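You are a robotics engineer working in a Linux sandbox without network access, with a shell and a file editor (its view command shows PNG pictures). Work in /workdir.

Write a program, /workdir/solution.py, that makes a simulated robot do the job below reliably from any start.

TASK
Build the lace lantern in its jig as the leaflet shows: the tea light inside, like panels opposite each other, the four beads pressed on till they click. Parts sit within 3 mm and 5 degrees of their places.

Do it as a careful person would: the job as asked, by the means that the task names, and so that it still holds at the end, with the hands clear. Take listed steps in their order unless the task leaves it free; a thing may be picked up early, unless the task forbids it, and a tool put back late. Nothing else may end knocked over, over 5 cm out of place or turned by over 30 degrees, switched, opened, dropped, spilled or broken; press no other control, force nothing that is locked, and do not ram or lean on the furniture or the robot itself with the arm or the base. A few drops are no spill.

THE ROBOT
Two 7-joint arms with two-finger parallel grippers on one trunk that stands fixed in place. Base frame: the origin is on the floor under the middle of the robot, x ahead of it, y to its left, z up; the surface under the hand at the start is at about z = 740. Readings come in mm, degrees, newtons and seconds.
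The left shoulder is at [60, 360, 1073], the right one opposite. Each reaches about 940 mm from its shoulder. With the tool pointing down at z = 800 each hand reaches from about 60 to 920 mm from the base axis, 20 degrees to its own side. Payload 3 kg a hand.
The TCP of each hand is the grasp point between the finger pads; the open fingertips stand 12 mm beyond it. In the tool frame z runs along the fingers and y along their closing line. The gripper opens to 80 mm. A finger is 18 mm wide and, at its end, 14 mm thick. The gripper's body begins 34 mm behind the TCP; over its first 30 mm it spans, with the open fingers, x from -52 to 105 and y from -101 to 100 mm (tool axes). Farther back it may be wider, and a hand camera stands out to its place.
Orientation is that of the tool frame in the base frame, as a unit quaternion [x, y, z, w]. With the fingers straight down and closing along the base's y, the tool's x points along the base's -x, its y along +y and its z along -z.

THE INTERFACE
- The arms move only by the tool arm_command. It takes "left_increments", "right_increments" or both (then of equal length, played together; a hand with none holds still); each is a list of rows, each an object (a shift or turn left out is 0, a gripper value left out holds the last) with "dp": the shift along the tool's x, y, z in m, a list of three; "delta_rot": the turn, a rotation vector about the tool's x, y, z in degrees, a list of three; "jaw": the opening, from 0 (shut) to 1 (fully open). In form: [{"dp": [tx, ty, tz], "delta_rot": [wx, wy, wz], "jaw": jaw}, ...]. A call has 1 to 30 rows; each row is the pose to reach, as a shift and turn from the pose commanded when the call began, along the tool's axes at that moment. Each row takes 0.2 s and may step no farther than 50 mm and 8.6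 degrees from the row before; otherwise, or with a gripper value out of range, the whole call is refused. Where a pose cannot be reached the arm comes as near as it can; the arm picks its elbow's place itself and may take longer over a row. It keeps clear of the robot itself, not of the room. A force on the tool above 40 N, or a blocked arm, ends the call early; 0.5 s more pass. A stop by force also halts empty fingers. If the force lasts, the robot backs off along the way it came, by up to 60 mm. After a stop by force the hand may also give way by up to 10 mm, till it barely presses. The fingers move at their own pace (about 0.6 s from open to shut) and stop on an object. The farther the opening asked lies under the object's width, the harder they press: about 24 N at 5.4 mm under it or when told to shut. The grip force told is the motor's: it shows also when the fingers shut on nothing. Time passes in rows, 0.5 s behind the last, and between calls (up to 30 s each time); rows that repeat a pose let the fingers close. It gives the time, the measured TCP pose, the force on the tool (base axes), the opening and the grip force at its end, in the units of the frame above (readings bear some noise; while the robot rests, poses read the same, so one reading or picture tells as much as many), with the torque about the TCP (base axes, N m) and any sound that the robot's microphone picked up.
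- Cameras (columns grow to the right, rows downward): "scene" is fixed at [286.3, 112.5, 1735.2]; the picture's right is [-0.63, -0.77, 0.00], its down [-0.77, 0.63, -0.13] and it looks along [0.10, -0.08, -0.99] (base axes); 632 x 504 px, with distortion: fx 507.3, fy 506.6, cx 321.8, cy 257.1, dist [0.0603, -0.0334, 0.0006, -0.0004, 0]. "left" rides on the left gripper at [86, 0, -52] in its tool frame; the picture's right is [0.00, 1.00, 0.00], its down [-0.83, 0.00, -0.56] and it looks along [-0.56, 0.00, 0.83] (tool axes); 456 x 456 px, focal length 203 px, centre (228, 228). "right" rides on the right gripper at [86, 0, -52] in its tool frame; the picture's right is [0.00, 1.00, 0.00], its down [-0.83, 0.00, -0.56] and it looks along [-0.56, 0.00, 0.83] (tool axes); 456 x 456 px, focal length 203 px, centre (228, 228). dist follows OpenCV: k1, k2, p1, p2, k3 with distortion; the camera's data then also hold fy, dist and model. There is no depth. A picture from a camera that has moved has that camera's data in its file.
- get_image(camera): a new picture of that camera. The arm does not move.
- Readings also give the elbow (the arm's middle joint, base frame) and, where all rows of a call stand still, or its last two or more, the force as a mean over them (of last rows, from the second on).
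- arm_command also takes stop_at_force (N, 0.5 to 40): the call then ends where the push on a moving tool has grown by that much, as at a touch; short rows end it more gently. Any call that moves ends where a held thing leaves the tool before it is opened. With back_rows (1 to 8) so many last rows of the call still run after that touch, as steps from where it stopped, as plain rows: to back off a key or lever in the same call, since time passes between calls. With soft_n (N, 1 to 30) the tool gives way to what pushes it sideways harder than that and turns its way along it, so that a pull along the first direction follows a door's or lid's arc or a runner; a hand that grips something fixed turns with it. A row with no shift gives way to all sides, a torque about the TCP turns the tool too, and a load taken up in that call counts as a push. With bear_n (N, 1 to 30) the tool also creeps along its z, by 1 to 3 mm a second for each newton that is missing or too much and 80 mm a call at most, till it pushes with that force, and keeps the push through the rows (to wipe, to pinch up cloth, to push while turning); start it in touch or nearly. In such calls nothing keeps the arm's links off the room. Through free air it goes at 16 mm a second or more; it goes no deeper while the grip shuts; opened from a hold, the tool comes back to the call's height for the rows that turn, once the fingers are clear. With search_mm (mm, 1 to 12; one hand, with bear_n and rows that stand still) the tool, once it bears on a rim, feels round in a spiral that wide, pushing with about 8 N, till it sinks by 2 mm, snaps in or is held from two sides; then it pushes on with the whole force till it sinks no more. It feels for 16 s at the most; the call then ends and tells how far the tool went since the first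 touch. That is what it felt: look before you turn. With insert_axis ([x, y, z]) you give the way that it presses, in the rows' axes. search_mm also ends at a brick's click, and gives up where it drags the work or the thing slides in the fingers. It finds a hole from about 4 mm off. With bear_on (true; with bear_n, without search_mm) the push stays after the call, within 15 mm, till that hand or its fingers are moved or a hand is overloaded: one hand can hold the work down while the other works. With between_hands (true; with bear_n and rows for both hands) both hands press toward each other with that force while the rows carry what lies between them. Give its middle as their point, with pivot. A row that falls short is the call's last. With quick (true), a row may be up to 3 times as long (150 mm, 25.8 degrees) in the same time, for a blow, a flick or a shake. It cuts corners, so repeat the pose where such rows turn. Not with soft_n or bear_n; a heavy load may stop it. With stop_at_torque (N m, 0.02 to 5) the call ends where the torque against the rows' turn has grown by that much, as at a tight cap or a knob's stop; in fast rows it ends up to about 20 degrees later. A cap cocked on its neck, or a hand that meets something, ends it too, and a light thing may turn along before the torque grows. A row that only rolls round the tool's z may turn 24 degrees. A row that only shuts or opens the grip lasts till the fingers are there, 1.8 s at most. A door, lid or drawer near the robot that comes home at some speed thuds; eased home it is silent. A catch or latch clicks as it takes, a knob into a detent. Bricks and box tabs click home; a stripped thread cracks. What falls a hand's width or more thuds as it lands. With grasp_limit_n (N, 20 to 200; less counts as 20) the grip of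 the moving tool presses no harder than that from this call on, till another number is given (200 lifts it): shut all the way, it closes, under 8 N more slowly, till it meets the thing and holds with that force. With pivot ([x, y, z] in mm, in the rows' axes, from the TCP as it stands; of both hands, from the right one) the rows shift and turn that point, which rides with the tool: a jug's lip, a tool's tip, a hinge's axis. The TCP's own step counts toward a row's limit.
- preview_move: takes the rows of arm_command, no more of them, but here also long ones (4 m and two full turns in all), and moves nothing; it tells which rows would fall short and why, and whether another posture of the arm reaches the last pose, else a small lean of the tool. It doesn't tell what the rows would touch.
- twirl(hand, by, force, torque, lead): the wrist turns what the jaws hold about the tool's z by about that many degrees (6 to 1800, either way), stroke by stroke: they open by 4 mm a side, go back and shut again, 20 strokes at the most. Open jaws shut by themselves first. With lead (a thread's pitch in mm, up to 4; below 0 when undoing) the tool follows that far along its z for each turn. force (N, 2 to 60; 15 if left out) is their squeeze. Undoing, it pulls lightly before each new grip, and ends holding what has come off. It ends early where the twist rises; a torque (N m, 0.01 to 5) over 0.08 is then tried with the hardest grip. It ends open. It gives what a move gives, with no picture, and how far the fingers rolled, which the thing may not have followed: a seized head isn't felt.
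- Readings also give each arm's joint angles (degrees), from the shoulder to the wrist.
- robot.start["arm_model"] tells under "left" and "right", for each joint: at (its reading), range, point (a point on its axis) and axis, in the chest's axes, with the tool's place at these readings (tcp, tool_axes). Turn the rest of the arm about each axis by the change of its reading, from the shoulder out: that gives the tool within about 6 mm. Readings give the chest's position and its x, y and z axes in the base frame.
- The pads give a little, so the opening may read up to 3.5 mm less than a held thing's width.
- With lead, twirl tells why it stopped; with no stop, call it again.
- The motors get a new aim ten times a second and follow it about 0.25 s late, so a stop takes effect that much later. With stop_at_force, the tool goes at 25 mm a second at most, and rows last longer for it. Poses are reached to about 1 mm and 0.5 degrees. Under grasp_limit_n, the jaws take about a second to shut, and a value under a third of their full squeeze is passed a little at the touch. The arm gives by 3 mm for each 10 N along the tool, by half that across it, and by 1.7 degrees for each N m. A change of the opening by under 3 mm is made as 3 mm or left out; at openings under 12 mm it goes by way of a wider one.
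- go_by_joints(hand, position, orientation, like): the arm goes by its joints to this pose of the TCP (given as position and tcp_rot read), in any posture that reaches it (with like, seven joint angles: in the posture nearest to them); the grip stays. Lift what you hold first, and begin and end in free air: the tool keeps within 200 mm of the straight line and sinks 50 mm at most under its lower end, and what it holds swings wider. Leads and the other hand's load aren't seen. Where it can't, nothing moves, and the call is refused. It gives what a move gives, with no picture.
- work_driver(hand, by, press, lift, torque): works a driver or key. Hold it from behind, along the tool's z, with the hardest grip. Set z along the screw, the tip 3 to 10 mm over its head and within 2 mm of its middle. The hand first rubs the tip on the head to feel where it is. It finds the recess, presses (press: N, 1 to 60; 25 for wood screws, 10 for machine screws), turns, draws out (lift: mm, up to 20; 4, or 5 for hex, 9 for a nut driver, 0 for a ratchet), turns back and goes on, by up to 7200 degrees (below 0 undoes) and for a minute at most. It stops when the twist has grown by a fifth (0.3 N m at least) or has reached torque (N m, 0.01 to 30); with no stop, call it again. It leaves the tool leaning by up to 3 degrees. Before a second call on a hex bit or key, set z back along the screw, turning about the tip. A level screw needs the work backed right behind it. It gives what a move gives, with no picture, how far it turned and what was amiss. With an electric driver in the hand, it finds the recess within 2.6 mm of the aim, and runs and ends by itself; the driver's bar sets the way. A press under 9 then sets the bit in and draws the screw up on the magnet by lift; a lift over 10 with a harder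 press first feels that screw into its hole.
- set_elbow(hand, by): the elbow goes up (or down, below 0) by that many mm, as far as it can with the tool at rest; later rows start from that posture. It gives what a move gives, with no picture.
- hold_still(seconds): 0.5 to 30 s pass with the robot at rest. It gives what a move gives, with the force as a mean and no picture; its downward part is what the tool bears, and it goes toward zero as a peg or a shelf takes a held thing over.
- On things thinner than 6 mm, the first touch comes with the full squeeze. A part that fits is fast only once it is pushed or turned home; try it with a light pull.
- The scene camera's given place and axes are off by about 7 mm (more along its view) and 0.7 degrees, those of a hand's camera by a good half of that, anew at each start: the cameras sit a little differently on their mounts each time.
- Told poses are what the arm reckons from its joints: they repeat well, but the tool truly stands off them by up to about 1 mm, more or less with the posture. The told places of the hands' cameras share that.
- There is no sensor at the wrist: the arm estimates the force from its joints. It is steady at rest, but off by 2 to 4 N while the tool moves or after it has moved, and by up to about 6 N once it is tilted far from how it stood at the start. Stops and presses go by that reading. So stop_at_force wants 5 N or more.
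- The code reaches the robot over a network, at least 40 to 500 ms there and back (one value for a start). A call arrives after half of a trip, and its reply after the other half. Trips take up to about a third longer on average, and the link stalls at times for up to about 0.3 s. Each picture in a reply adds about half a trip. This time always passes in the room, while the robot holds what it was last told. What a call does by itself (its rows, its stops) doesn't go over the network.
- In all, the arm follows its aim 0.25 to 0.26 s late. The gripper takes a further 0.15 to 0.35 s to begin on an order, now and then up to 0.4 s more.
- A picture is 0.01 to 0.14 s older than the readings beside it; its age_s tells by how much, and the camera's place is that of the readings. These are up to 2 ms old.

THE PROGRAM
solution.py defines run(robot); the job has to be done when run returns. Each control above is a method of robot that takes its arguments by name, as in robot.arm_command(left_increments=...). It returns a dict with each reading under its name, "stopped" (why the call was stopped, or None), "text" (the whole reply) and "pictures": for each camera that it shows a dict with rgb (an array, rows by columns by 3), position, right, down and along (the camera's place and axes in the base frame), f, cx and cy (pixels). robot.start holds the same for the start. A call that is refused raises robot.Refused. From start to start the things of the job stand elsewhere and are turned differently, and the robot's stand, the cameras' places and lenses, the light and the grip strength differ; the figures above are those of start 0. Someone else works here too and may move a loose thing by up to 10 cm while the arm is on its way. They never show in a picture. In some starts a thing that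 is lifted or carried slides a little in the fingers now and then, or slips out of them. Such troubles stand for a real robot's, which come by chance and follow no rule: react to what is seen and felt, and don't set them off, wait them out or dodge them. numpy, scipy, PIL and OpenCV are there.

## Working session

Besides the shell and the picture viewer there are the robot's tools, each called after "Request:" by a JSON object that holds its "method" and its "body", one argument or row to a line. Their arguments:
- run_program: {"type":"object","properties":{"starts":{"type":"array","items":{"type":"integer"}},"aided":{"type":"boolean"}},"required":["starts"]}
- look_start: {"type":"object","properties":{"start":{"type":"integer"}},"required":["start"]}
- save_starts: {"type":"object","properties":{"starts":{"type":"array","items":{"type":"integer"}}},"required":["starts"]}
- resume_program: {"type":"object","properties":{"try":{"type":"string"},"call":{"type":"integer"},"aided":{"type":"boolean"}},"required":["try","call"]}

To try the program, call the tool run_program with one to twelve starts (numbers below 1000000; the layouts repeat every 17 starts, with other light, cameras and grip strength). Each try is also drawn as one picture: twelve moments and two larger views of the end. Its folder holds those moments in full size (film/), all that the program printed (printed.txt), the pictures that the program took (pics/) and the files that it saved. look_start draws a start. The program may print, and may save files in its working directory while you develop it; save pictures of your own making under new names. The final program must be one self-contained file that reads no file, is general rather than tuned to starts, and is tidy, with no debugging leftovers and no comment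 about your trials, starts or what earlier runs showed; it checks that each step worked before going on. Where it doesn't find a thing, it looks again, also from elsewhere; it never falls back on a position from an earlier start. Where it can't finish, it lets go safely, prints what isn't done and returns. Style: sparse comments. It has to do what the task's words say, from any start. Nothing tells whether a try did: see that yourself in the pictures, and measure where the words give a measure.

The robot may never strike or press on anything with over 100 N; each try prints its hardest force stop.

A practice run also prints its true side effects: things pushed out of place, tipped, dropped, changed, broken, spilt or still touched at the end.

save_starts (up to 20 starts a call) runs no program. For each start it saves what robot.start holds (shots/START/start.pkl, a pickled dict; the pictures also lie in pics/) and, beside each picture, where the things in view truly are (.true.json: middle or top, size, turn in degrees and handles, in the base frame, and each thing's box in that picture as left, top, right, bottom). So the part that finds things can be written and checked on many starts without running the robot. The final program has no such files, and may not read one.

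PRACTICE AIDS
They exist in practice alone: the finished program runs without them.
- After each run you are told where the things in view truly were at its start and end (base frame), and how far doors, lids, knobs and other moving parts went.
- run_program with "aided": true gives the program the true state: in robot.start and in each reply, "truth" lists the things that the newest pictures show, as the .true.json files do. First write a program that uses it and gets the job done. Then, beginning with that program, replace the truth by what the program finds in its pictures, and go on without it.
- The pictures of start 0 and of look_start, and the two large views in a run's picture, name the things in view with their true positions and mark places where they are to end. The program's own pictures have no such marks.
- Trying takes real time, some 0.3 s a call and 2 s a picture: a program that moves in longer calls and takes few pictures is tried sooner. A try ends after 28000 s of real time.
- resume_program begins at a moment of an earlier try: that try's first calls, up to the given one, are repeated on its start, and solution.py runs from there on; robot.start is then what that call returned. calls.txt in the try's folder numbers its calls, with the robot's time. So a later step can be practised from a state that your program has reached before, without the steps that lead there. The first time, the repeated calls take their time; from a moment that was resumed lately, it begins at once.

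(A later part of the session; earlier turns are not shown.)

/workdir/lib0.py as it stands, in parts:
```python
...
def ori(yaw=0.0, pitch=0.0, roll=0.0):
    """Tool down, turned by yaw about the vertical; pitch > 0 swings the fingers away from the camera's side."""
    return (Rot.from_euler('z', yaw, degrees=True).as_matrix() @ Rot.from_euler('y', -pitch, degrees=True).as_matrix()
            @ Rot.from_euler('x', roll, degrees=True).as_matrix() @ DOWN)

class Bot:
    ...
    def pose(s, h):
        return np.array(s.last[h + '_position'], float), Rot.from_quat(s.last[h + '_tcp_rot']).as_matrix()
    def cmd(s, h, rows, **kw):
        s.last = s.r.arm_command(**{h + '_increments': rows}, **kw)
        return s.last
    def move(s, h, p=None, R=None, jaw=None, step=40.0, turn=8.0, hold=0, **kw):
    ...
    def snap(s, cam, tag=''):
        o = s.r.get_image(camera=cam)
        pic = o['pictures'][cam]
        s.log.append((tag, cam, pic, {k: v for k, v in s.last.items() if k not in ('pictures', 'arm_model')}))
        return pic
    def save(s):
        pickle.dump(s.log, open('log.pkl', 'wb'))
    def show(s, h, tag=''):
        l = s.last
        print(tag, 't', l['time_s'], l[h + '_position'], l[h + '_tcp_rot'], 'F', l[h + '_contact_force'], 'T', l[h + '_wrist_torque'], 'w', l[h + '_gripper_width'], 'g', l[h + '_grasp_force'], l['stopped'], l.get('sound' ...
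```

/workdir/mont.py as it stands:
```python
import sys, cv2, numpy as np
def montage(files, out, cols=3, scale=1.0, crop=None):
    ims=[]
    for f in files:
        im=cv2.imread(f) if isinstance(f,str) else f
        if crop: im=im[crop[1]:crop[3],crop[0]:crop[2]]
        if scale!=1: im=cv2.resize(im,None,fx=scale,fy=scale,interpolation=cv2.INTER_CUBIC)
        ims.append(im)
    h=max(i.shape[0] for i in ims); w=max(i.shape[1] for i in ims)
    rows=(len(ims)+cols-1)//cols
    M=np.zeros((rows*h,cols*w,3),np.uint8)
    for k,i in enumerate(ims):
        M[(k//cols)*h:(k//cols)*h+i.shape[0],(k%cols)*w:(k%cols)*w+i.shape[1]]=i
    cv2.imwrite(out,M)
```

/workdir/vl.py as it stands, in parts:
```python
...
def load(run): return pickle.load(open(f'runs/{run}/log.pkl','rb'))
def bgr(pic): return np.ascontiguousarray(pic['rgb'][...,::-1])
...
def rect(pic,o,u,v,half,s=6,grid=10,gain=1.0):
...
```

View /workdir/v/a.png

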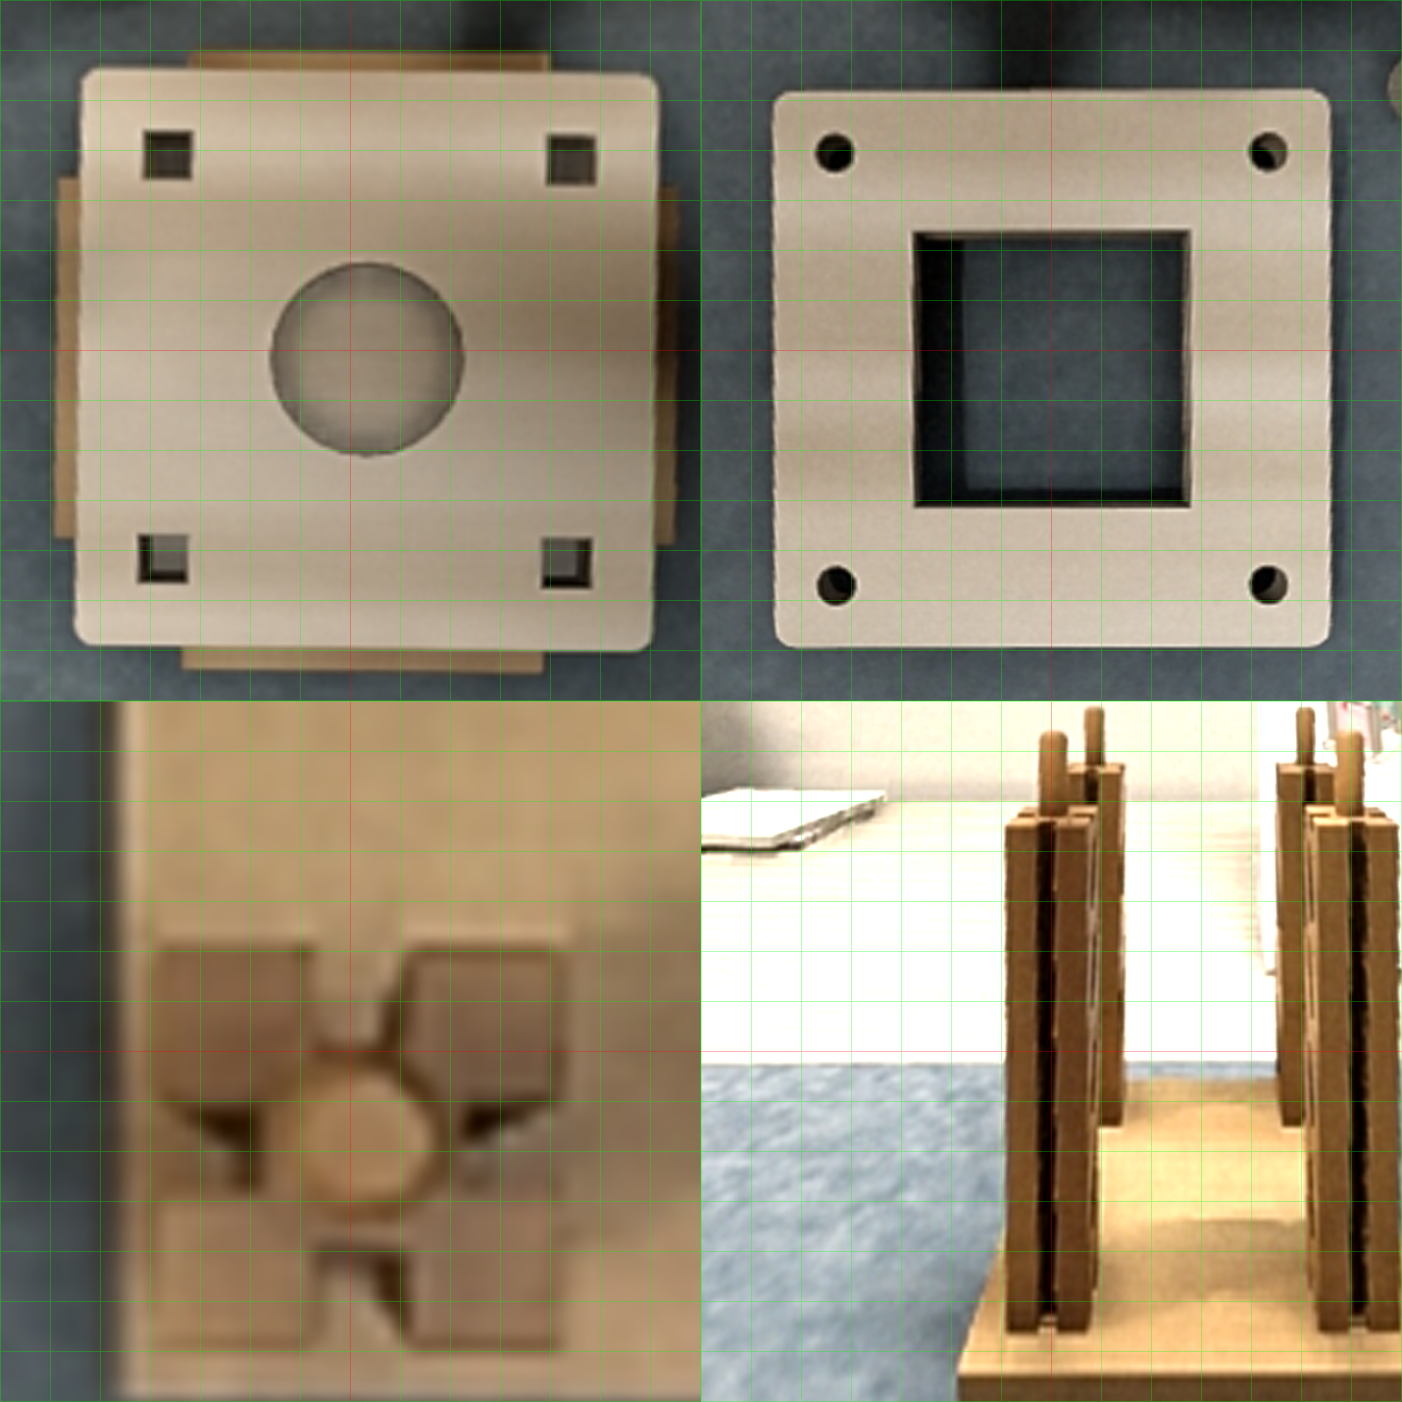

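```bash
cd /workdir && cat >> lib0.py <<'E'

CAMP = np.array([86., 0, -52])
def view(b, h, target, dist, yaw, pitch, up=12, tag='', roll=0, **kw):
    R = ori(yaw, pitch, roll)
    a = np.radians(34.2 - up)
    ray = R @ np.array([-np.sin(a), 0, np.cos(a)])
    p = np.array(target) - ray * dist - R @ CAMP
    b.move(h, p, R, hold=2, **kw)
    return b.snap(h, tag)
E
cat lib0.py > solution.py && cat >> solution.py <<'E'

def run(robot):
    b = Bot(robot)
    B = np.array([504, -15, 766.])
    b.move('left', [450, 170, 1020], ori(0, 0))
    b.move('right', [450, -250, 1050], ori(60, 20))
    view(b, 'right', [450, 170, 1030], 330, 90, 56, up=5, tag='g side'); b.show('right'); b.show('left')
    b.move('left', [450, 100, 1020], ori(-90, 0), hold=2); b.snap('right', 'g front open'); b.show('left')
    b.move('left', [450, 20, 1020], ori(-90, 0), hold=2); b.snap('right', 'g front open near'); b.show('left')
    b.move('left', jaw=0, hold=5); b.snap('right', 'g front shut'); b.show('left'); b.snap('left', 'shut')
    b.move('left', [450, 100, 1020], ori(-90, 0), jaw=80, hold=2)
    b.move('left', [450, 60, 1020], ori(0, 0), hold=2); b.snap('right', 'g side near'); b.show('left')
    b.move('left', [450, 350, 1050], ori(0, 0))
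    b.move('right', [450, -250, 1050], ori(0, 0))
    for h, s in (('right', -1), ('left', 1)):
        b.move(h, [504, -15, 1000], ori(0, 0))
        for (d, yaw, pitch, roll) in ((260, 0, -20, 0), (190, 0, 0, 0), (200, 60, 0, 0), (200, 90, -10, 0), (200, 0, 20, 0), (200, -60, 0, 0), (200, -90, -10, 0), (190, 0, -30, 0), (220, 0, 0, 20), (220, 0, 0, -20), (300, 0, 0, 0)):
            if abs(yaw) > 30 or roll: d = 245
            view(b, h, B, d, yaw, pitch, roll=roll, tag=f'cal {d} {yaw} {pitch} {roll}'); b.show(h)
        b.move(h, [504, -15, 1000], ori(0, 0))
        b.move(h, [450, 350 * s, 1050], ori(0, 0))
    b.save()
E
```

```text
(no output)
```

Request:
{"method": "run_program", "body": {
  "starts": [0]
}}

```text
start 0: the program ran to its end; ended at 90 s after 66 calls; force stops 0; side effects: none; picture: runs/004_start0/film.png
truly, at the start (base frame, mm): lantern post middle [564.0, 115.0, 813.0], turned -90.0 degrees; lantern post middle [564.0, 175.0, 813.0], turned -90.0 degrees; lantern post middle [504.0, 115.0, 813.0], turned -90.0 degrees; lantern post middle [504.0, 175.0, 813.0], turned -90.0 degrees; pink lace panel middle [579.0, -175.0, 796.0], turned -90.0 degrees; pink lace panel middle [475.0, -175.0, 796.0], turned -90.0 degrees; teal lace panel middle [527.0, -175.0, 796.0], turned -90.0 degrees; teal lace panel middle [423.0, -175.0, 796.0], turned -90.0 degrees; battery tea light middle [388.0, -24.0, 767.0], turned 102.0 degrees; lantern top frame middle [394.0, 215.0, 760.0], turned -90.0 degrees; lantern roof middle [548.0, -306.0, 771.0], turned 118.0 degrees; pearl end bead middle [623.0, 61.0, 749.0], turned 47.0 degrees; pearl end bead middle [455.0, 134.0, 757.0], turned -22.0 degrees; pearl end bead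 middle [342.0, 110.0, 757.0], turned -60.0 degrees; pearl end bead middle [337.0, -244.0, 757.0], turned 175.0 degrees; lantern leaflet middle [781.0, -99.0, 873.0], turned -93.0 degrees
truly, at the end (base frame, mm): lantern post middle [564.0, 115.0, 813.0], turned -90.0 degrees; lantern post middle [564.0, 175.0, 813.0], turned -90.0 degrees; lantern post middle [504.0, 115.0, 813.0], turned -90.0 degrees; lantern post middle [504.0, 175.0, 813.0], turned -90.0 degrees; pink lace panel middle [579.0, -175.0, 796.0], turned -90.0 degrees; pink lace panel middle [475.0, -175.0, 796.0], turned -90.0 degrees; teal lace panel middle [527.0, -175.0, 796.0], turned -90.0 degrees; teal lace panel middle [423.0, -175.0, 796.0], turned -90.0 degrees; battery tea light middle [388.0, -24.0, 767.0], turned 102.0 degrees; lantern top frame middle [394.0, 215.0, 760.0], turned -90.0 degrees; lantern roof middle [548.0, -306.0, 771.0], turned 118.0 degrees; pearl end bead middle [623.0, 61.0, 749.0], turned 47.0 degrees; pearl end bead middle [455.0, 134.0, 757.0], turned -22.0 degrees; pearl end bead middle [342.0, 110.0, 757.0], turned -60.0 degrees; pearl end bead middle [337.0, -244.0, 757.0], turned 175.0 degrees; lantern base middle [504.0, -15.0, 757.0], turned -90.0 degrees
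.03] w 79.9 g 0.1 None None
 t 34.4 [500.5, -20.7, 940.4] [-0.499, 0.866, -0.001, 0.0] F [-0.2, 0.1, 0.0] T [0.0, -0.08, -0.03] w 79.9 g 0.1 None None
 t 36.3 [504.8, 9.2, 939.4] [0.704, -0.704, 0.062, 0.061] F [0.6, -0.2, 0.4] T [0.11, -0.23, -0.1] w 79.9 g 0.0 None None
 t 39.9 [467.4, -15.6, 895.0] [-0.001, 0.985, -0.002, 0.173] F [1.1, 0.7, -0.2] T [-0.08, 0.12, 0.09] w 79.9 g 0.0 None None
 t 42.7 [501.2, -9.0, 940.7] [0.5, 0.866, -0.001, -0.002] F [0.1, -0.2, 0.0] T [0.03, -0.14, -0.02] w 79.9 g 0.0 None None
 t 44.6 [504.3, -38.9, 939.7] [0.703, 0.705, 0.063, -0.061] F [1.7, 0.4, 1.1] T [-0.11, 0.37, 0.21] w 79.9 g 0.0 None None
 t 48.2 [577.3, -15.5, 865.9] [-0.001, 0.966, 0.0, -0.259] F [0.5, 0.1, 2.6] T [0.07, -0.14, -0.05] w 79.9 g 0.0 None None
 t 50.3 [497.8, -74.1, 930.6] [0.002, 0.985, 0.171, 0.001] F [0.4, 1.4, 1.5] T [-0.26, 0.08, -0.1] w 79.9 g 0.1 None None
 t 52.5 [498.0, 45.0, 930.2] [0.001, 0.985, -0.173, 0.0] F [0.0, -0.1, -1.0] T [0.02, -0.1, 0.03] w 79.9 g 0.1 None None
 t 54.2 [476.1, -15.4, 991.5] [-0.002, 1.0, -0.001, 0.002] F [0.2, 0.4, 0.3] T [-0.01, -0.03, 0.15] w 79.9 g 0.1 None None
 t 61.9 [556.8, -14.5, 947.8] [-0.001, 0.985, -0.001, -0.174] F [-1.3, -1.6, 0.0] T [0.16, -0.26, 0.09] w 79.6 g 0.1 None None
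 t 63.6 [518.0, -14.8, 889.8] [0.0, 1.0, 0.0, -0.001] F [-1.2, -0.9, -0.7] T [0.4, -0.29, 0.24] w 79.6 g 0.1 None None
 t 66.4 [500.8, -21.2, 941.1] [-0.497, 0.868, -0.001, -0.002] F [-2.1, -1.5, 0.3] T [0.27, -0.38, 0.01] w 79.6 g 0.0 None None
 t 68.4 [503.9, 9.9, 939.6] [0.707, -0.702, 0.059, 0.06] F [-1.0, -1.2, 0.5] T [0.29, -0.26, 0.15] w 79.6 g 0.0 None None
 t 71.9 [468.4, -15.7, 894.6] [0.003, 0.984, 0.001, 0.176] F [-0.9, -0.6, -1.1] T [0.13, -0.22, 0.04] w 79.6 g 0.0 None None
 t 74.7 [500.8, -9.1, 940.4] [0.499, 0.867, -0.002, 0.001] F [-2.8, -0.8, -0.5] T [0.09, -0.26, 0.11] w 79.6 g 0.1 None None
 t 76.6 [503.7, -38.8, 939.0] [0.702, 0.706, 0.063, -0.063] F [-0.2, 0.5, 0.4] T [0.13, 0.03, 0.06] w 79.6 g 0.0 None None
 t 80.2 [578.7, -15.7, 866.8] [0.003, 0.966, -0.002, -0.259] F [-1.3, 1.7, 0.3] T [-0.15, -0.2, 0.22] w 79.6 g 0.1 None None
 t 82.3 [497.2, -74.7, 930.3] [0.001, 0.985, 0.173, 0.003] F [-2.8, -1.1, -1.2] T [0.28, -0.35, 0.04] w 79.6 g 0.0 None None
 t 84.5 [497.4, 44.8, 930.4] [-0.001, 0.985, -0.173, -0.004] F [-0.4, -0.3, -0.5] T [0.05, -0.19, 0.02] w 79.6 g 0.0 None None
 t 86.2 [476.9, -15.1, 991.3] [0.001, 1.0, 0.002, 0.002] F [-1.0, 0.5, -0.1] T [0.0, -0.04, -0.03] w 79.6 g 0.1 None None
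```

```bash
cd /workdir && head -8 runs/004_start0/printed.txt; python3 -c "
from vl import *
L=load('004_start0')
def R(i,half=(130,110),s=3.6):
    st=L[i][3]; p=np.array(st['left_position'])
    return rect(L[i][2],p+[0,0,60],[1,0,0],[0,0,-1],half,s,gain=1.2)
montage([R(2),R(3),R(5),cv2.resize(cv2.rotate(bgr(L[4][2]),cv2.ROTATE_180),None,fx=1.7,fy=1.7)],'v/a.png',2)
"
```

```text
 t 5.8 [451.5, -67.8, 1100.3] [-0.623, 0.626, 0.334, 0.331] F [0.1, -0.3, 0.9] T [-0.44, 0.49, 0.03] w 79.9 g 0.1 None None
 t 5.8 [449.4, 170.2, 1020.3] [-0.001, 1.0, 0.0, 0.0] F [-2.5, 0.9, 0.8] T [-0.08, -0.19, 0.07] w 79.9 g 0.1 None None
 t 9.3 [450.0, 99.4, 1019.8] [0.707, 0.707, 0.002, 0.001] F [-0.8, -1.0, 0.4] T [0.1, 0.06, 0.04] w 79.9 g 0.1 None None
 t 10.9 [449.5, 20.1, 1020.0] [0.709, 0.705, -0.002, -0.001] F [-1.5, 0.2, -1.3] T [0.1, -0.2, 0.05] w 79.9 g 0.1 None None
 t 14.1 [449.4, 20.2, 1019.9] [0.709, 0.705, -0.002, -0.001] F [-1.5, 0.4, -1.5] T [0.08, -0.2, 0.05] w 0.0 g 18.6 None None
 t 19.2 [450.1, 59.8, 1020.4] [-0.002, 1.0, 0.002, 0.001] F [-2.7, -0.1, -0.1] T [0.09, -0.24, 0.08] w 79.6 g 0.1 None None
 t 29.9 [556.6, -13.9, 946.7] [-0.001, 0.985, 0.0, -0.174] F [-1.1, -0.1, 1.1] T [0.06, -0.17, -0.16] w 79.9 g 0.0 None None
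 t 31.6 [518.3, -14.8, 890.6] [0.002, 1.0, 0.002, -0.001] F [0.8, 0.2, 0.5] T [0.05, 0.07, 0.03] w 79.9 g 0.1 None None
```

View /workdir/v/a.png

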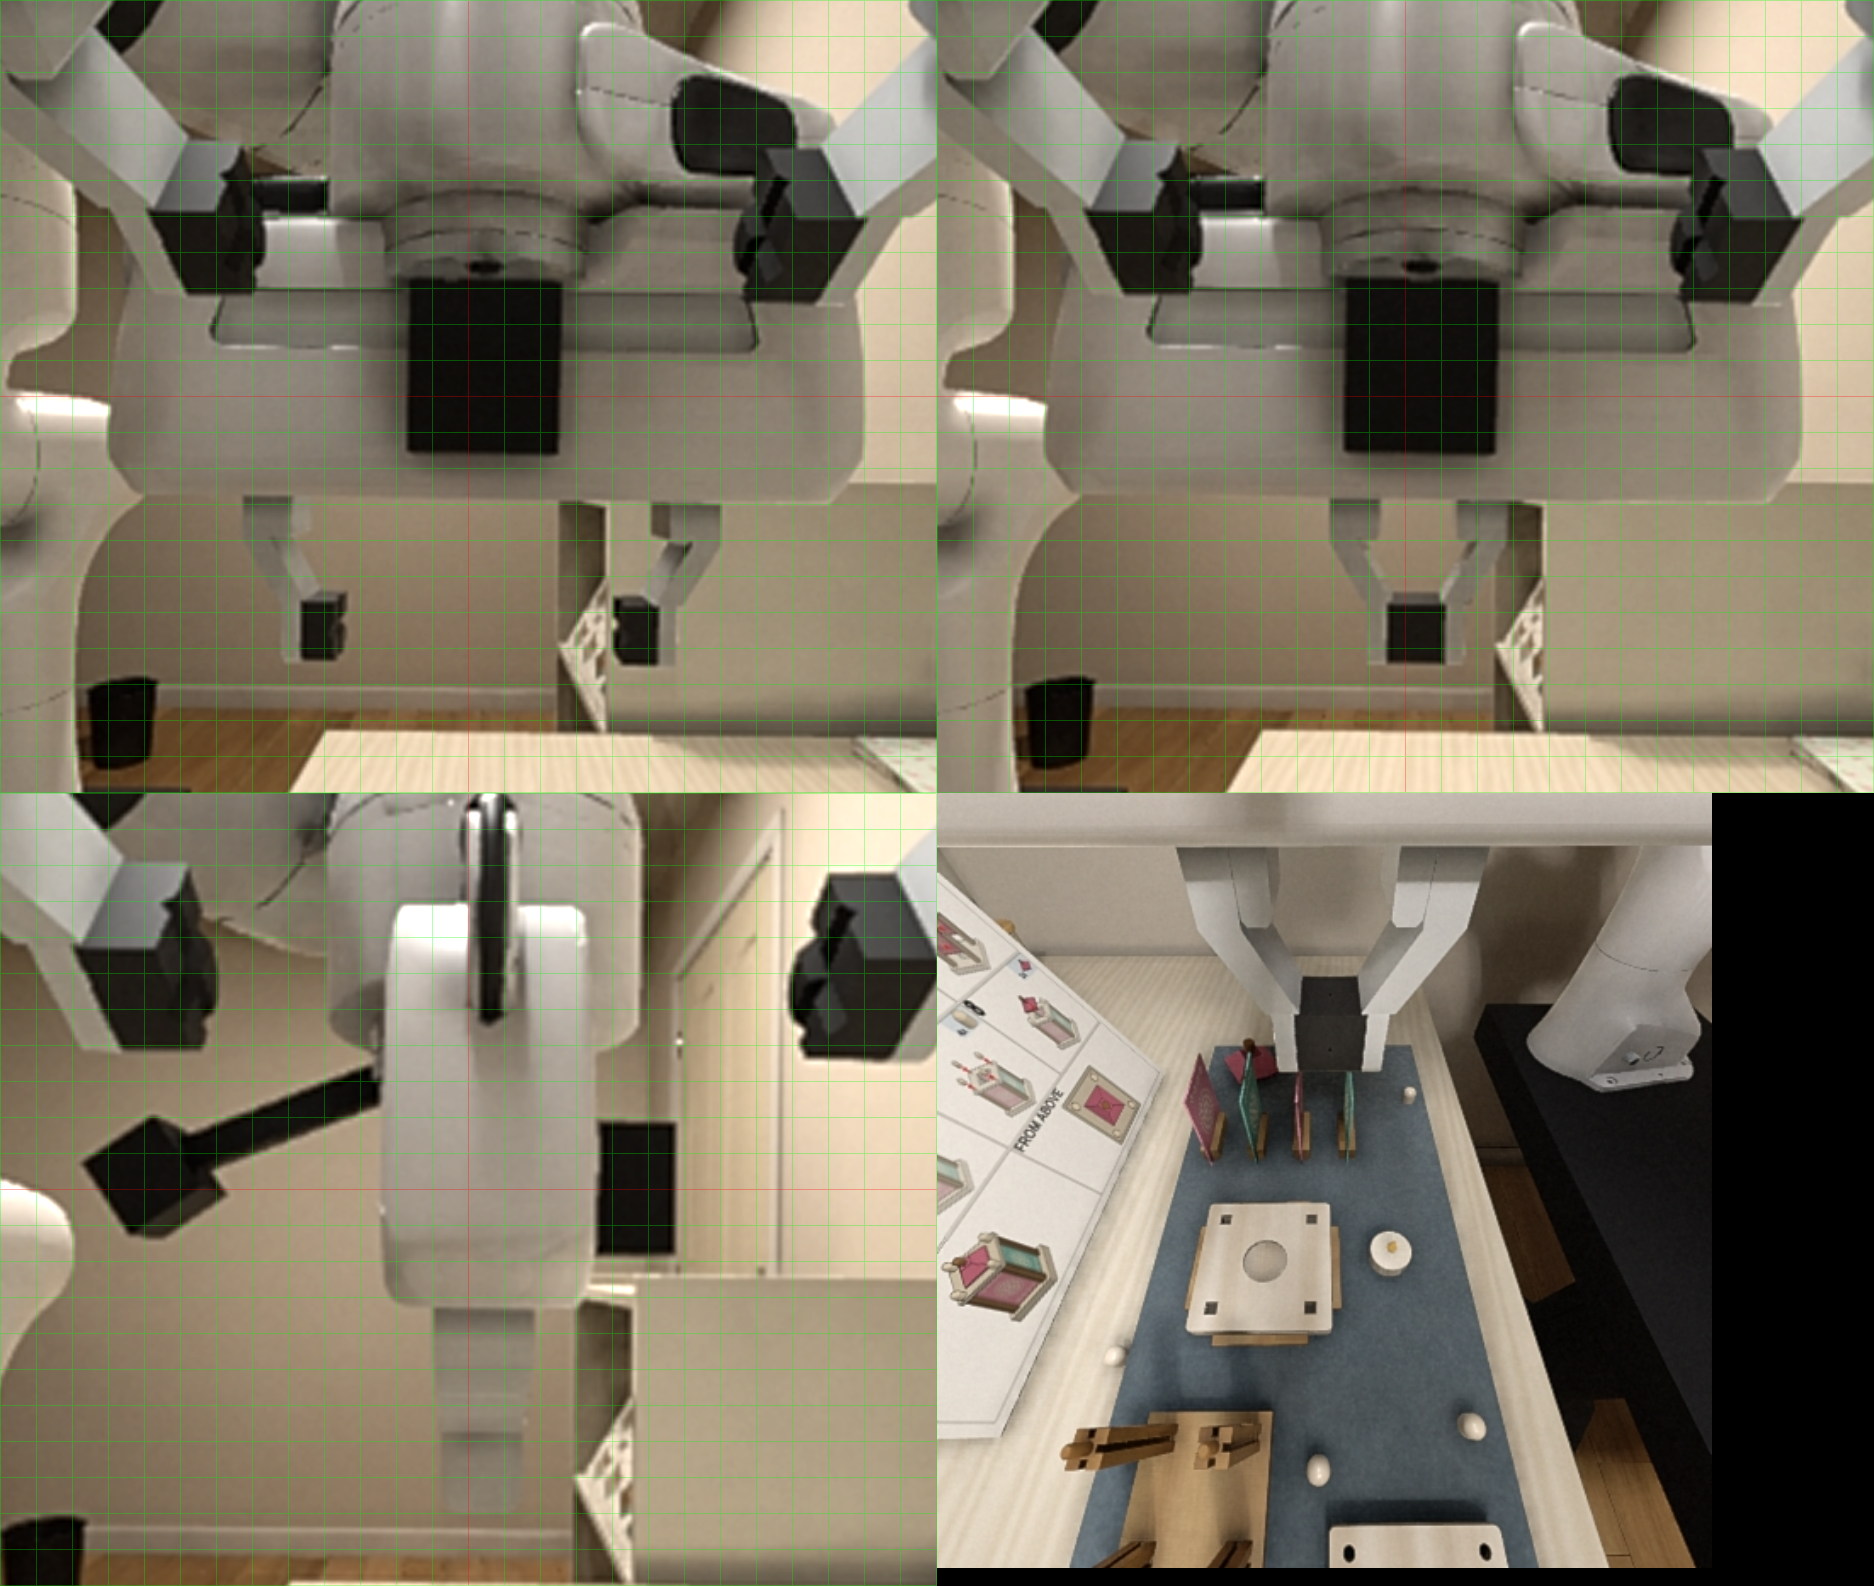

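```bash
cd /workdir
cat > cal0.py <<'E'
import numpy as np, cv2
from scipy.spatial.transform import Rotation as Rot
from scipy.optimize import least_squares
from vl import load
def rz(a):
    c,s=np.cos(np.radians(a)),np.sin(np.radians(a)); return np.array([[c,-s,0],[s,c,0],[0,0,1.]])
class View:
    def __init__(s,pic):
        s.rgb=pic['rgb'].astype(np.float32); s.gray=s.rgb.mean(2)
        s.p=np.array(pic['position'],float)
        s.R=Rot.from_matrix(np.stack([pic['right'],pic['down'],pic['along']],1)).as_matrix()
        s.f=pic['f']; s.c=np.array([pic['cx'],pic['cy']])-0.5
    def project(s,P,m,df=0):
        R=s.R@Rot.from_rotvec(m[3:],degrees=True).as_matrix()
        d=(P-s.p-s.R@m[:3])@R
        return s.c+(s.f+df)*d[...,:2]/d[...,2:]
def square(c,h,n,inset,sign):
    P=[];N=[]
    for k in range(4):
        R=rz(90*k)
        for t in np.linspace(-h+inset,h-inset,n):
            P.append(c+R@[h,t,0]); N.append(sign*R@[1,0,0])
    return np.array(P),np.array(N)
def base_model(hb=60,hs=5.2,sp=42):
    L=[square(np.zeros(3),hb,24,6,1)]+[square(np.array([a*sp,b*sp,0]),hs,4,2,-1) for a in(-1,1) for b in(-1,1)]
    return np.vstack([l[0] for l in L]),np.vstack([l[1] for l in L])
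def search(img,uv,n,r):
    t=np.arange(-r-1,r+1.01,0.5); tang=n[:,::-1]*[1,-1]
    pr=0
    for o in(-0.7,0,0.7):
        q=(uv[:,None]+t[None,:,None]*n[:,None]+o*tang[:,None]).astype(np.float32)
        pr=pr+cv2.remap(img,q[...,0],q[...,1],cv2.INTER_CUBIC,borderMode=cv2.BORDER_REPLICATE)/3
    g=pr[:,:-2]-pr[:,2:]; k=1+np.argmax(g[:,1:-1],1); i=np.arange(len(uv))
    a,b,c=g[i,k-1],g[i,k],g[i,k+1]
    off=t[1:-1][k]+0.25*(a-c)/np.minimum(a-2*b+c,-1e-6)
    return off,np.where((b>=a)&(b>=c),b,0)
def fit(views,x0,free,ranges=(7,5,3,2,1.5),prior=None):
    x=x0.copy()
    def world(x):
        P,N=base_model(*x[10:13]); R=rz(x[9]); return P@R.T+x[6:9],N@R.T
    for r in ranges:
        P,N=world(x); obs=[]
        for v in views:
            uv=v.project(P,x[:6],x[13]); T=np.cross(N,[0,0,1]); t=v.project(P+T,x[:6],x[13])-uv; n=t[:,::-1]*[1,-1]; n/=np.linalg.norm(n,axis=1)[:,None]
            n*=np.sign(((v.project(P+N,x[:6],x[13])-uv)*n).sum(1))[:,None]
            off,g=search(v.gray,uv,n,r); ok=(g>10)&(uv>4).all(1)&(uv<[452,282]).all(1)
            obs.append((ok,(uv+off[:,None]*n)[ok],n[ok]))
        def res(y,split=False):
            z=x.copy(); z[free]=y; P,_=world(z)
            L=[((v.project(P[ok],z[:6],z[13])-q)*n).sum(1)+z[14] for v,(ok,q,n) in zip(views,obs)]
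            return L if split else np.concatenate(L)
        s=least_squares(res,x[free],loss='cauchy',f_scale=r/5); x[free]=s.x
    return x,res(s.x,True)
if __name__=='__main__':
    np.set_printoptions(precision=2,suppress=True,linewidth=200)
    L=load('004_start0')
    for h in('right','left'):
        V=[View(l[2]) for l in L if l[1]==h and l[0].startswith('cal')]; tags=[l[0] for l in L if l[1]==h and l[0].startswith('cal')]
        x0=np.array([0,0,0,0,0,0,504,-15,766,0,60,5.2,42,0,0.])
        x,r=fit(V,x0,list(range(10))); print(h,x,np.array([np.median(abs(a))*1.48 for a in r]))
        x,r=fit(V,x,list(range(13))+[14],(2,1.5)); print(h,x,np.array([np.median(abs(a))*1.48 for a in r]))
        x2,r=fit(V,x,list(range(15)),(2,1.5)); print(h,x2,np.array([np.median(abs(a))*1.48 for a in r]))
        for v,t in zip(V,tags):
            y,r=fit([v],x,[6,7,8,9],(2,1.5)); print('   ',t,y[6:10]-x[6:10],np.median(abs(r[0]))*1.48,len(r[0]))
E
python3 cal0.py
```

```text
right [  3.27   2.11  -6.57  -0.26   0.02  -0.31 503.59 -15.2  766.4   -0.34  60.     5.2   42.     0.     0.  ] [0.2  0.22 0.26 0.2  0.17 0.17 0.23 0.22 0.21 0.39 0.16]
right [  3.32   2.14  -6.97  -0.28   0.01  -0.28 503.57 -15.2  766.38  -0.37  59.84   5.38  41.98   0.     0.28] [0.22 0.18 0.18 0.2  0.19 0.14 0.2  0.23 0.2  0.37 0.21]
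right [  3.32   2.12  -6.94  -0.32   0.01  -0.28 503.57 -15.2  766.4   -0.37  59.99   5.42  42.11  -0.72   0.3 ] [0.22 0.2  0.18 0.21 0.18 0.14 0.21 0.23 0.19 0.37 0.21]
    cal 260 0 -20 0 [ 0.04  0.13 -0.37 -0.01] 0.20343762844090438 160
    cal 190 0 0 0 [-0.05 -0.01  0.15  0.07] 0.20783059409954985 160
    cal 245 60 0 0 [-0.08 -0.03  0.38 -0.03] 0.1585400150188296 158
    cal 245 90 -10 0 [ 0.01 -0.06 -0.29 -0.05] 0.18388019665285657 160
    cal 200 0 20 0 [ 0.04 -0.03 -0.1   0.04] 0.16911289308071695 156
    cal 245 -60 0 0 [-0.13 -0.03  0.13 -0.  ] 0.12305821938115984 160
    cal 245 -90 -10 0 [ 0.02  0.02 -0.46  0.01] 0.20461304846897807 160
    cal 190 0 -30 0 [ 0.13  0.14 -0.06 -0.05] 0.1720299121468943 160
    cal 245 0 0 20 [-0.07  0.    0.42 -0.01] 0.1825789183540544 160
    cal 245 0 0 -20 [-0.42 -0.19  0.5  -0.01] 0.16879346246768848 160
    cal 300 0 0 0 [ 0.04 -0.07  0.03 -0.02] 0.19633547928992756 160
left [  1.4    1.46   5.15   0.19  -0.03   0.34 502.53 -13.54 765.28  -0.23  60.     5.2   42.     0.     0.  ] [0.21 0.21 0.23 0.22 0.14 0.35 0.15 0.19 0.42 0.22 0.18]
left [  1.39   1.45   5.14   0.18  -0.03   0.35 502.52 -13.54 765.24  -0.23  59.85   5.33  41.96   0.     0.17] [0.23 0.25 0.2  0.26 0.18 0.36 0.21 0.2  0.39 0.22 0.19]
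left [  1.39   1.46   5.12   0.16  -0.03   0.35 502.53 -13.54 765.26  -0.24  59.96   5.36  42.04  -0.44   0.19] [0.24 0.25 0.21 0.26 0.18 0.36 0.21 0.2  0.38 0.22 0.19]
    cal 260 0 -20 0 [ 0.02  0.13 -0.86 -0.03] 0.14477536866510238 160
    cal 190 0 0 0 [ 0.2   0.01  0.25 -0.03] 0.15578995024713915 157
    cal 245 60 0 0 [ 0.17 -0.06  0.12 -0.  ] 0.16250652339525715 159
    cal 245 90 -10 0 [-0.14 -0.25 -0.02 -0.01] 0.15621156807546993 160
    cal 200 0 20 0 [-0.02 -0.01 -0.11  0.04] 0.1527138852161648 158
    cal 245 -60 0 0 [-0.35 -0.12  0.19 -0.02] 0.11907791273820903 160
    cal 245 -90 -10 0 [ 0.02  0.06 -0.19  0.  ] 0.1704166035125625 160
    cal 190 0 -30 0 [-0.15  0.14 -0.15 -0.04] 0.1727069466925692 160
    cal 245 0 0 20 [ 0.18 -0.35  0.34 -0.03] 0.18050109018289534 160
    cal 245 0 0 -20 [-0.05  0.25  0.18 -0.06] 0.2007259773750101 160
    cal 300 0 0 0 [-0.08  0.06  0.14  0.02] 0.18047410819301055 160
```

```bash
cd /workdir && cat lib0.py > solution.py && cat >> solution.py <<'E'

def run(robot):
    np.set_printoptions(precision=2, suppress=True, linewidth=200)
    b = Bot(robot); h = 'left'
    def err(p, R):
        q, S = b.pose(h)
        return np.r_[q - p, Rot.from_matrix(S @ R.T).as_rotvec(degrees=True)]
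    for p in ([500, 100, 950], [560, 30, 920]):
        p = np.array(p, float); R = ori(0, 0)
        b.move(h, p, R); print('arrive', err(p, R), b.last['time_s'])
        b.last = robot.hold_still(seconds=0.5); print('wait', err(p, R))
        for k in range(5):
            b.move(h, p, R); print('fix', err(p, R), b.last['time_s'])
    for ax in range(3):
        for sg in (1, -1):
            out = []
            for k in range(6):
                d = [0, 0, 0]; d[ax] = sg * 0.0002
                b.cmd(h, [dict(dp=d)]); out.append(err(p, R)[ax])
            print(ax, sg, np.array(out), err(p, R))
    b.move(h, p, R)
    print('descend')
    for k in range(6):
        b.cmd(h, [dict(dp=[0, 0, 0.004])]); print(err(p, R), b.last[h + '_contact_force'])
    print('still')
    for k in range(3):
        b.cmd(h, [dict()]); print(err(p, R), b.last[h + '_contact_force'])
    b.cmd(h, [dict(dp=[0, 0, 0.002 * k]) for k in range(1, 11)], stop_at_force=6); print(err(p, R), b.last[h + '_contact_force'], b.last['time_s'])
    b.cmd(h, [dict(dp=[0, 0, -0.002 * k]) for k in range(1, 11)]); print(err(p, R), b.last[h + '_contact_force'], b.last['time_s'])
    b.cmd(h, [dict(jaw=0)]); print(b.last['text'])
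    print('touch the base')
    b.move(h, [504, 20, 790], R); b.move(h, [504, 20, 790], R); b.show(h)
    b.cmd(h, [dict(dp=[0, 0, 0.001 * k]) for k in range(1, 21)], stop_at_force=6); print(b.last['text'])
    b.cmd(h, [dict()]); b.show(h)
    b.cmd(h, [dict(dp=[0, 0, 0.001])]); b.show(h)
    b.cmd(h, [dict(dp=[0, 0, 0.001])]); b.show(h)
    b.cmd(h, [dict(dp=[0, 0, 0.001])]); b.show(h)
    b.cmd(h, [dict(dp=[0, 0, -0.01])]); b.show(h)
E
```

```text
(no output)
```

Request:
{"method": "run_program", "body": {
  "starts": [0]
}}

```text
start 0: the program ran to its end; ended at 70 s after 71 calls; force stops 2, the hardest at 42 N; side effects: lantern post2 is still touched; picture: runs/005_start0/film.png
truly, at the start (base frame, mm): lantern post middle [564.0, 115.0, 813.0], turned -90.0 degrees; lantern post middle [564.0, 175.0, 813.0], turned -90.0 degrees; lantern post middle [504.0, 115.0, 813.0], turned -90.0 degrees; lantern post middle [504.0, 175.0, 813.0], turned -90.0 degrees; pink lace panel middle [579.0, -175.0, 796.0], turned -90.0 degrees; pink lace panel middle [475.0, -175.0, 796.0], turned -90.0 degrees; teal lace panel middle [527.0, -175.0, 796.0], turned -90.0 degrees; teal lace panel middle [423.0, -175.0, 796.0], turned -90.0 degrees; battery tea light middle [388.0, -24.0, 767.0], turned 102.0 degrees; lantern top frame middle [394.0, 215.0, 760.0], turned -90.0 degrees; lantern roof middle [548.0, -306.0, 771.0], turned 118.0 degrees; pearl end bead middle [623.0, 61.0, 749.0], turned 47.0 degrees; pearl end bead middle [455.0, 134.0, 757.0], turned -22.0 degrees; pearl end bead middle [342.0, 110.0, 757.0], turned -60.0 degrees; pearl end bead middle [337.0, -244.0, 757.0], turned 175.0 degrees; lantern leaflet middle [781.0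, -99.0, 873.0], turned -93.0 degrees
truly, at the end (base frame, mm): lantern post middle [564.0, 115.0, 813.0], turned -90.0 degrees; lantern post middle [564.0, 175.0, 813.0], turned -90.0 degrees; lantern post middle [504.0, 122.0, 814.0], turned -90.0 degrees; lantern post middle [504.0, 175.0, 813.0], turned -90.0 degrees; pink lace panel middle [579.0, -175.0, 796.0], turned -90.0 degrees; pink lace panel middle [475.0, -175.0, 796.0], turned -90.0 degrees; teal lace panel middle [527.0, -175.0, 796.0], turned -90.0 degrees; teal lace panel middle [423.0, -175.0, 796.0], turned -90.0 degrees; battery tea light middle [388.0, -24.0, 767.0], turned 102.0 degrees; lantern top frame middle [394.0, 215.0, 760.0], turned -90.0 degrees; lantern roof middle [548.0, -306.0, 771.0], turned 118.0 degrees; pearl end bead middle [623.0, 61.0, 749.0], turned 47.0 degrees; pearl end bead middle [455.0, 134.0, 757.0], turned -22.0 degrees; pearl end bead middle [342.0, 110.0, 757.0], turned -60.0 degrees; pearl end bead middle [337.0, -244.0, 757.0], turned 175.0 degrees; lantern base middle [504.0, -15.0, 757.0], turned -90.0 degrees
 [0.004, 1.0, 0.0, 0.0]
left_contact_force: [-0.6, -2.0, -1.1]
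left_mean force: [-0.59, -2.02, -1.03]
left_wrist_torque: [0.35, -0.13, -0.18]
left_gripper_width: 0.0
left_grasp_force: 18.7
left_joint angles: [17.7, 22.9, 16.2, 116.3, -9.3, 42.1, 39.3]
left_elbow: [239.1, 278.2, 1333.2]
right_position: [583.5, -184.8, 1020.9]
right_tcp_rot: [-0.001, 1.0, 0.0, 0.0]
right_contact_force: [-0.4, -0.9, 1.1]
right_mean force: [-0.48, -0.86, 1.04]
right_wrist_torque: [0.04, -0.01, 0.05]
right_gripper_width: 79.9
right_grasp_force: 0.1
right_joint angles: [13.4, 3.8, 5.2, 121.5, -0.4, 54.7, 18.8]
right_elbow: [157.9, -329.2, 1382.8]
left joints allow a turn about the tool's z of: [280.0, -90.0]
chest position: [0.3, 0.1, 1073.0]
chest axes: [[1.0, 0.0, 0.0], [0.0, 1.0, 0.0], [0.0, 0.0, 1.0]]
touch the base
 t 60.9 [519.1, 20.6, 822.0] [0.002, 1.0, 0.021, 0.001] F [-1.6, 1.2, 1.6] T [-0.03, -0.26, 0.15] w 0.0 g 0.0 stopped in row 1 (left hand): the force on the tool passed its limit at 42 N (the readings are from after the stop); the commanded pose is now the measured one None
time_s: 65.5
left_position: [518.9, 20.9, 802.4]
left_tcp_rot: [0.002, 1.0, 0.017, 0.002]
left_contact_force: [-1.0, 0.8, 0.9]
left_wrist_torque: [0.04, -0.36, 0.27]
left_gripper_width: 0.0
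left_grasp_force: 0.1
left_joint angles: [23.8, 30.4, 12.2, 121.0, -15.3, 31.0, 47.5]
left_elbow: [263.1, 251.0, 1305.1]
right_position: [583.4, -184.8, 1020.9]
right_tcp_rot: [-0.001, 1.0, 0.0, 0.0]
right_contact_force: [-0.2, 0.5, 0.5]
right_wrist_torque: [-0.1, 0.08, -0.06]
right_gripper_width: 79.9
right_grasp_force: 0.1
right_joint angles: [13.4, 3.8, 5.2, 121.5, -0.4, 54.7, 18.8]
right_elbow: [157.9, -329.2, 1382.8]
left joints allow a turn about the tool's z of: [280.0, -120.0]
chest position: [0.3, 0.1, 1073.0]
chest axes: [[1.0, 0.0, 0.0], [0.0, 1.0, 0.0], [0.0, 0.0, 1.0]]
stops so far: 2, the hardest at 42 N
 t 66.3 [518.9, 20.9, 802.6] [0.002, 1.0, 0.017, 0.002] F [-0.9, 0.7, 0.9] T [0.04, -0.35, 0.26] w 0.0 g 0.0 None None
 t 67.1 [518.9, 20.9, 801.6] [0.002, 1.0, 0.017, 0.002] F [-1.3, 1.2, 0.5] T [-0.01, -0.33, 0.25] w 0.0 g 0.2 None None
 t 67.8 [518.9, 20.8, 800.5] [0.002, 1.0, 0.017, 0.002] F [-1.1, 0.7, -0.4] T [0.07, -0.28, 0.22] w 0.0 g 0.1 None None
 t 68.7 [518.9, 20.6, 799.4] [0.002, 1.0, 0.017, 0.002] F [-1.6, 0.8, -0.5] T [0.07, -0.32, 0.18] w 0.0 g 0.0 None None
 t 69.5 [518.9, 21.1, 808.2] [0.002, 1.0, 0.017, 0.002] F [-2.3, 0.5, 0.9] T [-0.01, -0.36, -0.01] w 0.0 g 0.1 None None
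```

```bash
cd /workdir && grep -v "^right\|chest\|elbow" $(ls -d runs/* | tail -1)/printed.txt | head -52
```

```text
arrive [0.2  0.2  0.4  0.   0.   0.11] 2.5
wait [0.1  0.1  0.3  0.   0.   0.11]
fix [0.1  0.1  0.4  0.   0.   0.11] 5.2
fix [-0.6  -0.6  -0.7   0.    0.   -0.46] 6.0
fix [0.2  0.   0.3  0.   0.   0.11] 6.8
fix [0.1 0.  0.2 0.  0.  0. ] 7.6
fix [ 0.1   0.2  -1.    0.    0.    0.11] 8.4
arrive [-0.6   0.1   1.1   0.11  0.11  0.11] 9.6
wait [-0.9  -0.1   0.3   0.    0.    0.11]
fix [0.8  0.1  0.4  0.   0.   0.11] 11.5
fix [ 0.   -0.1   0.3   0.    0.   -0.34] 12.3
fix [-0.1   0.2  -0.8   0.    0.    0.11] 13.1
fix [-0.1   0.1   0.3   0.    0.    0.11] 13.9
fix [-0.1   0.1   0.3   0.    0.    0.11] 14.7
0 1 [-0.1 -0.1 -0.1 -1.1 -1.  -1. ] [-1.   -0.6   0.4   0.    0.    0.11]
0 -1 [-1.  -1.  -1.  -1.  -0.3 -0.4] [-0.4   0.    0.1   0.    0.    0.11]
1 1 [0.  0.  0.  0.  0.  0.9] [0.5  0.9  0.2  0.   0.   0.11]
1 -1 [0.9 0.1 0.1 0.1 0.1 0.1] [-0.2   0.1   0.2   0.    0.    0.11]
2 1 [ 0.2  0.2 -1.  -0.9 -0.9 -0.9] [-0.1   0.1  -0.9   0.    0.    0.11]
2 -1 [-0.9 -0.9 -0.9 -0.9  0.3  0.3] [0.   0.1  0.3  0.   0.   0.11]
descend
[-0.2   0.3  -4.5   0.    0.   -0.46] [-0.3, 1.3, 1.3]
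[-0.2   0.2  -8.5   0.    0.   -0.46] [-0.5, 1.7, 1.0]
[ -0.1    0.1  -12.6    0.     0.    -0.46] [0.8, 0.9, 0.1]
[ -0.1    0.1  -16.3    0.     0.    -0.46] [0.6, 0.3, 0.3]
[ -0.2    0.1  -20.4    0.     0.    -0.46] [-0.1, -0.6, 0.1]
[ -0.3    0.   -24.5    0.     0.    -0.46] [-0.4, -0.5, 0.4]
still
[ -0.2    0.   -24.4    0.     0.    -0.46] [-0.4, -0.5, 0.3]
[ -0.2    0.   -24.4    0.     0.    -0.46] [-0.4, -0.4, 0.4]
[ -0.2    0.   -24.4    0.     0.    -0.46] [-0.4, -0.4, 0.4]
[ -0.1   -0.2  -43.7    0.     0.    -0.46] [-2.2, -1.2, 0.7] 54.0
[  0.1   -0.4  -24.3    0.     0.    -0.46] [-0.7, -2.0, -1.0] 56.6
time_s: 58.4
left_position: [560.1, 29.6, 895.8]
left_tcp_rot: [0.004, 1.0, 0.0, 0.0]
left_contact_force: [-0.6, -2.0, -1.1]
left_mean force: [-0.59, -2.02, -1.03]
left_wrist_torque: [0.35, -0.13, -0.18]
left_gripper_width: 0.0
left_grasp_force: 18.7
left_joint angles: [17.7, 22.9, 16.2, 116.3, -9.3, 42.1, 39.3]
left joints allow a turn about the tool's z of: [280.0, -90.0]
touch the base
 t 60.9 [519.1, 20.6, 822.0] [0.002, 1.0, 0.021, 0.001] F [-1.6, 1.2, 1.6] T [-0.03, -0.26, 0.15] w 0.0 g 0.0 stopped in row 1 (left hand): the force on the tool passed its limit at 42 N (the readings are from after the stop); the commanded pose is now the measured one None
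time_s: 65.5
left_position: [518.9, 20.9, 802.4]
left_tcp_rot: [0.002, 1.0, 0.017, 0.002]
left_contact_force: [-1.0, 0.8, 0.9]
left_wrist_torque: [0.04, -0.36, 0.27]
left_gripper_width: 0.0
left_grasp_force: 0.1
```

```bash
cd /workdir && cat lib0.py > solution.py && cat >> solution.py <<'E'

def run(robot):
    np.set_printoptions(precision=2, suppress=True, linewidth=200)
    b = Bot(robot); h = 'left'
    def err(p, R):
        q, S = b.pose(h)
        return np.r_[R.T @ (q - p), Rot.from_matrix(R.T @ S).as_rotvec(degrees=True)]
    rng = np.random.default_rng(0)
    for p, yaw in (([546, 27, 950], 0), ([462, -57, 950], 90)):
        p = np.array(p, float); R = ori(yaw, 0)
        for name, path in (('z5', [[0, 0, -5, 0, 0, 0]]), ('xyz+yaw', [[3, 3, -4, 0, 0, 2]]), ('all', [[3, 3, -4, 1, 1, 2]]), ('slow', [[3, 3, -4, 0, 0, 2], [2, 2, -3, 0, 0, 1.4], [1, 1, -1.5, 0, 0, .7], [.4, .4, -.6, 0, 0, .3]]),
                     ('osc', [[3, 3, -3, .5, .5, 2], [-2, -2, 2, -.3, -.3, -1.4], [1, 1, -1, .2, .2, .7]])):
            b.move(h, p, R, hold=2); print(name)
            for k in range(6):
                e = err(p, R) if k else np.zeros(6)
                if k == 3: e = e + np.r_[rng.normal(0, .4, 3), 0, 0, 0]
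                rows = [dict(dp=list((np.array(q[:3]) - e[:3]) / 1000), delta_rot=list(np.array(q[3:]) - e[3:])) for q in path + [[0] * 6] * 2]
                b.cmd(h, rows); print('   ', err(p, R))
E
```

```text
(no output)
```

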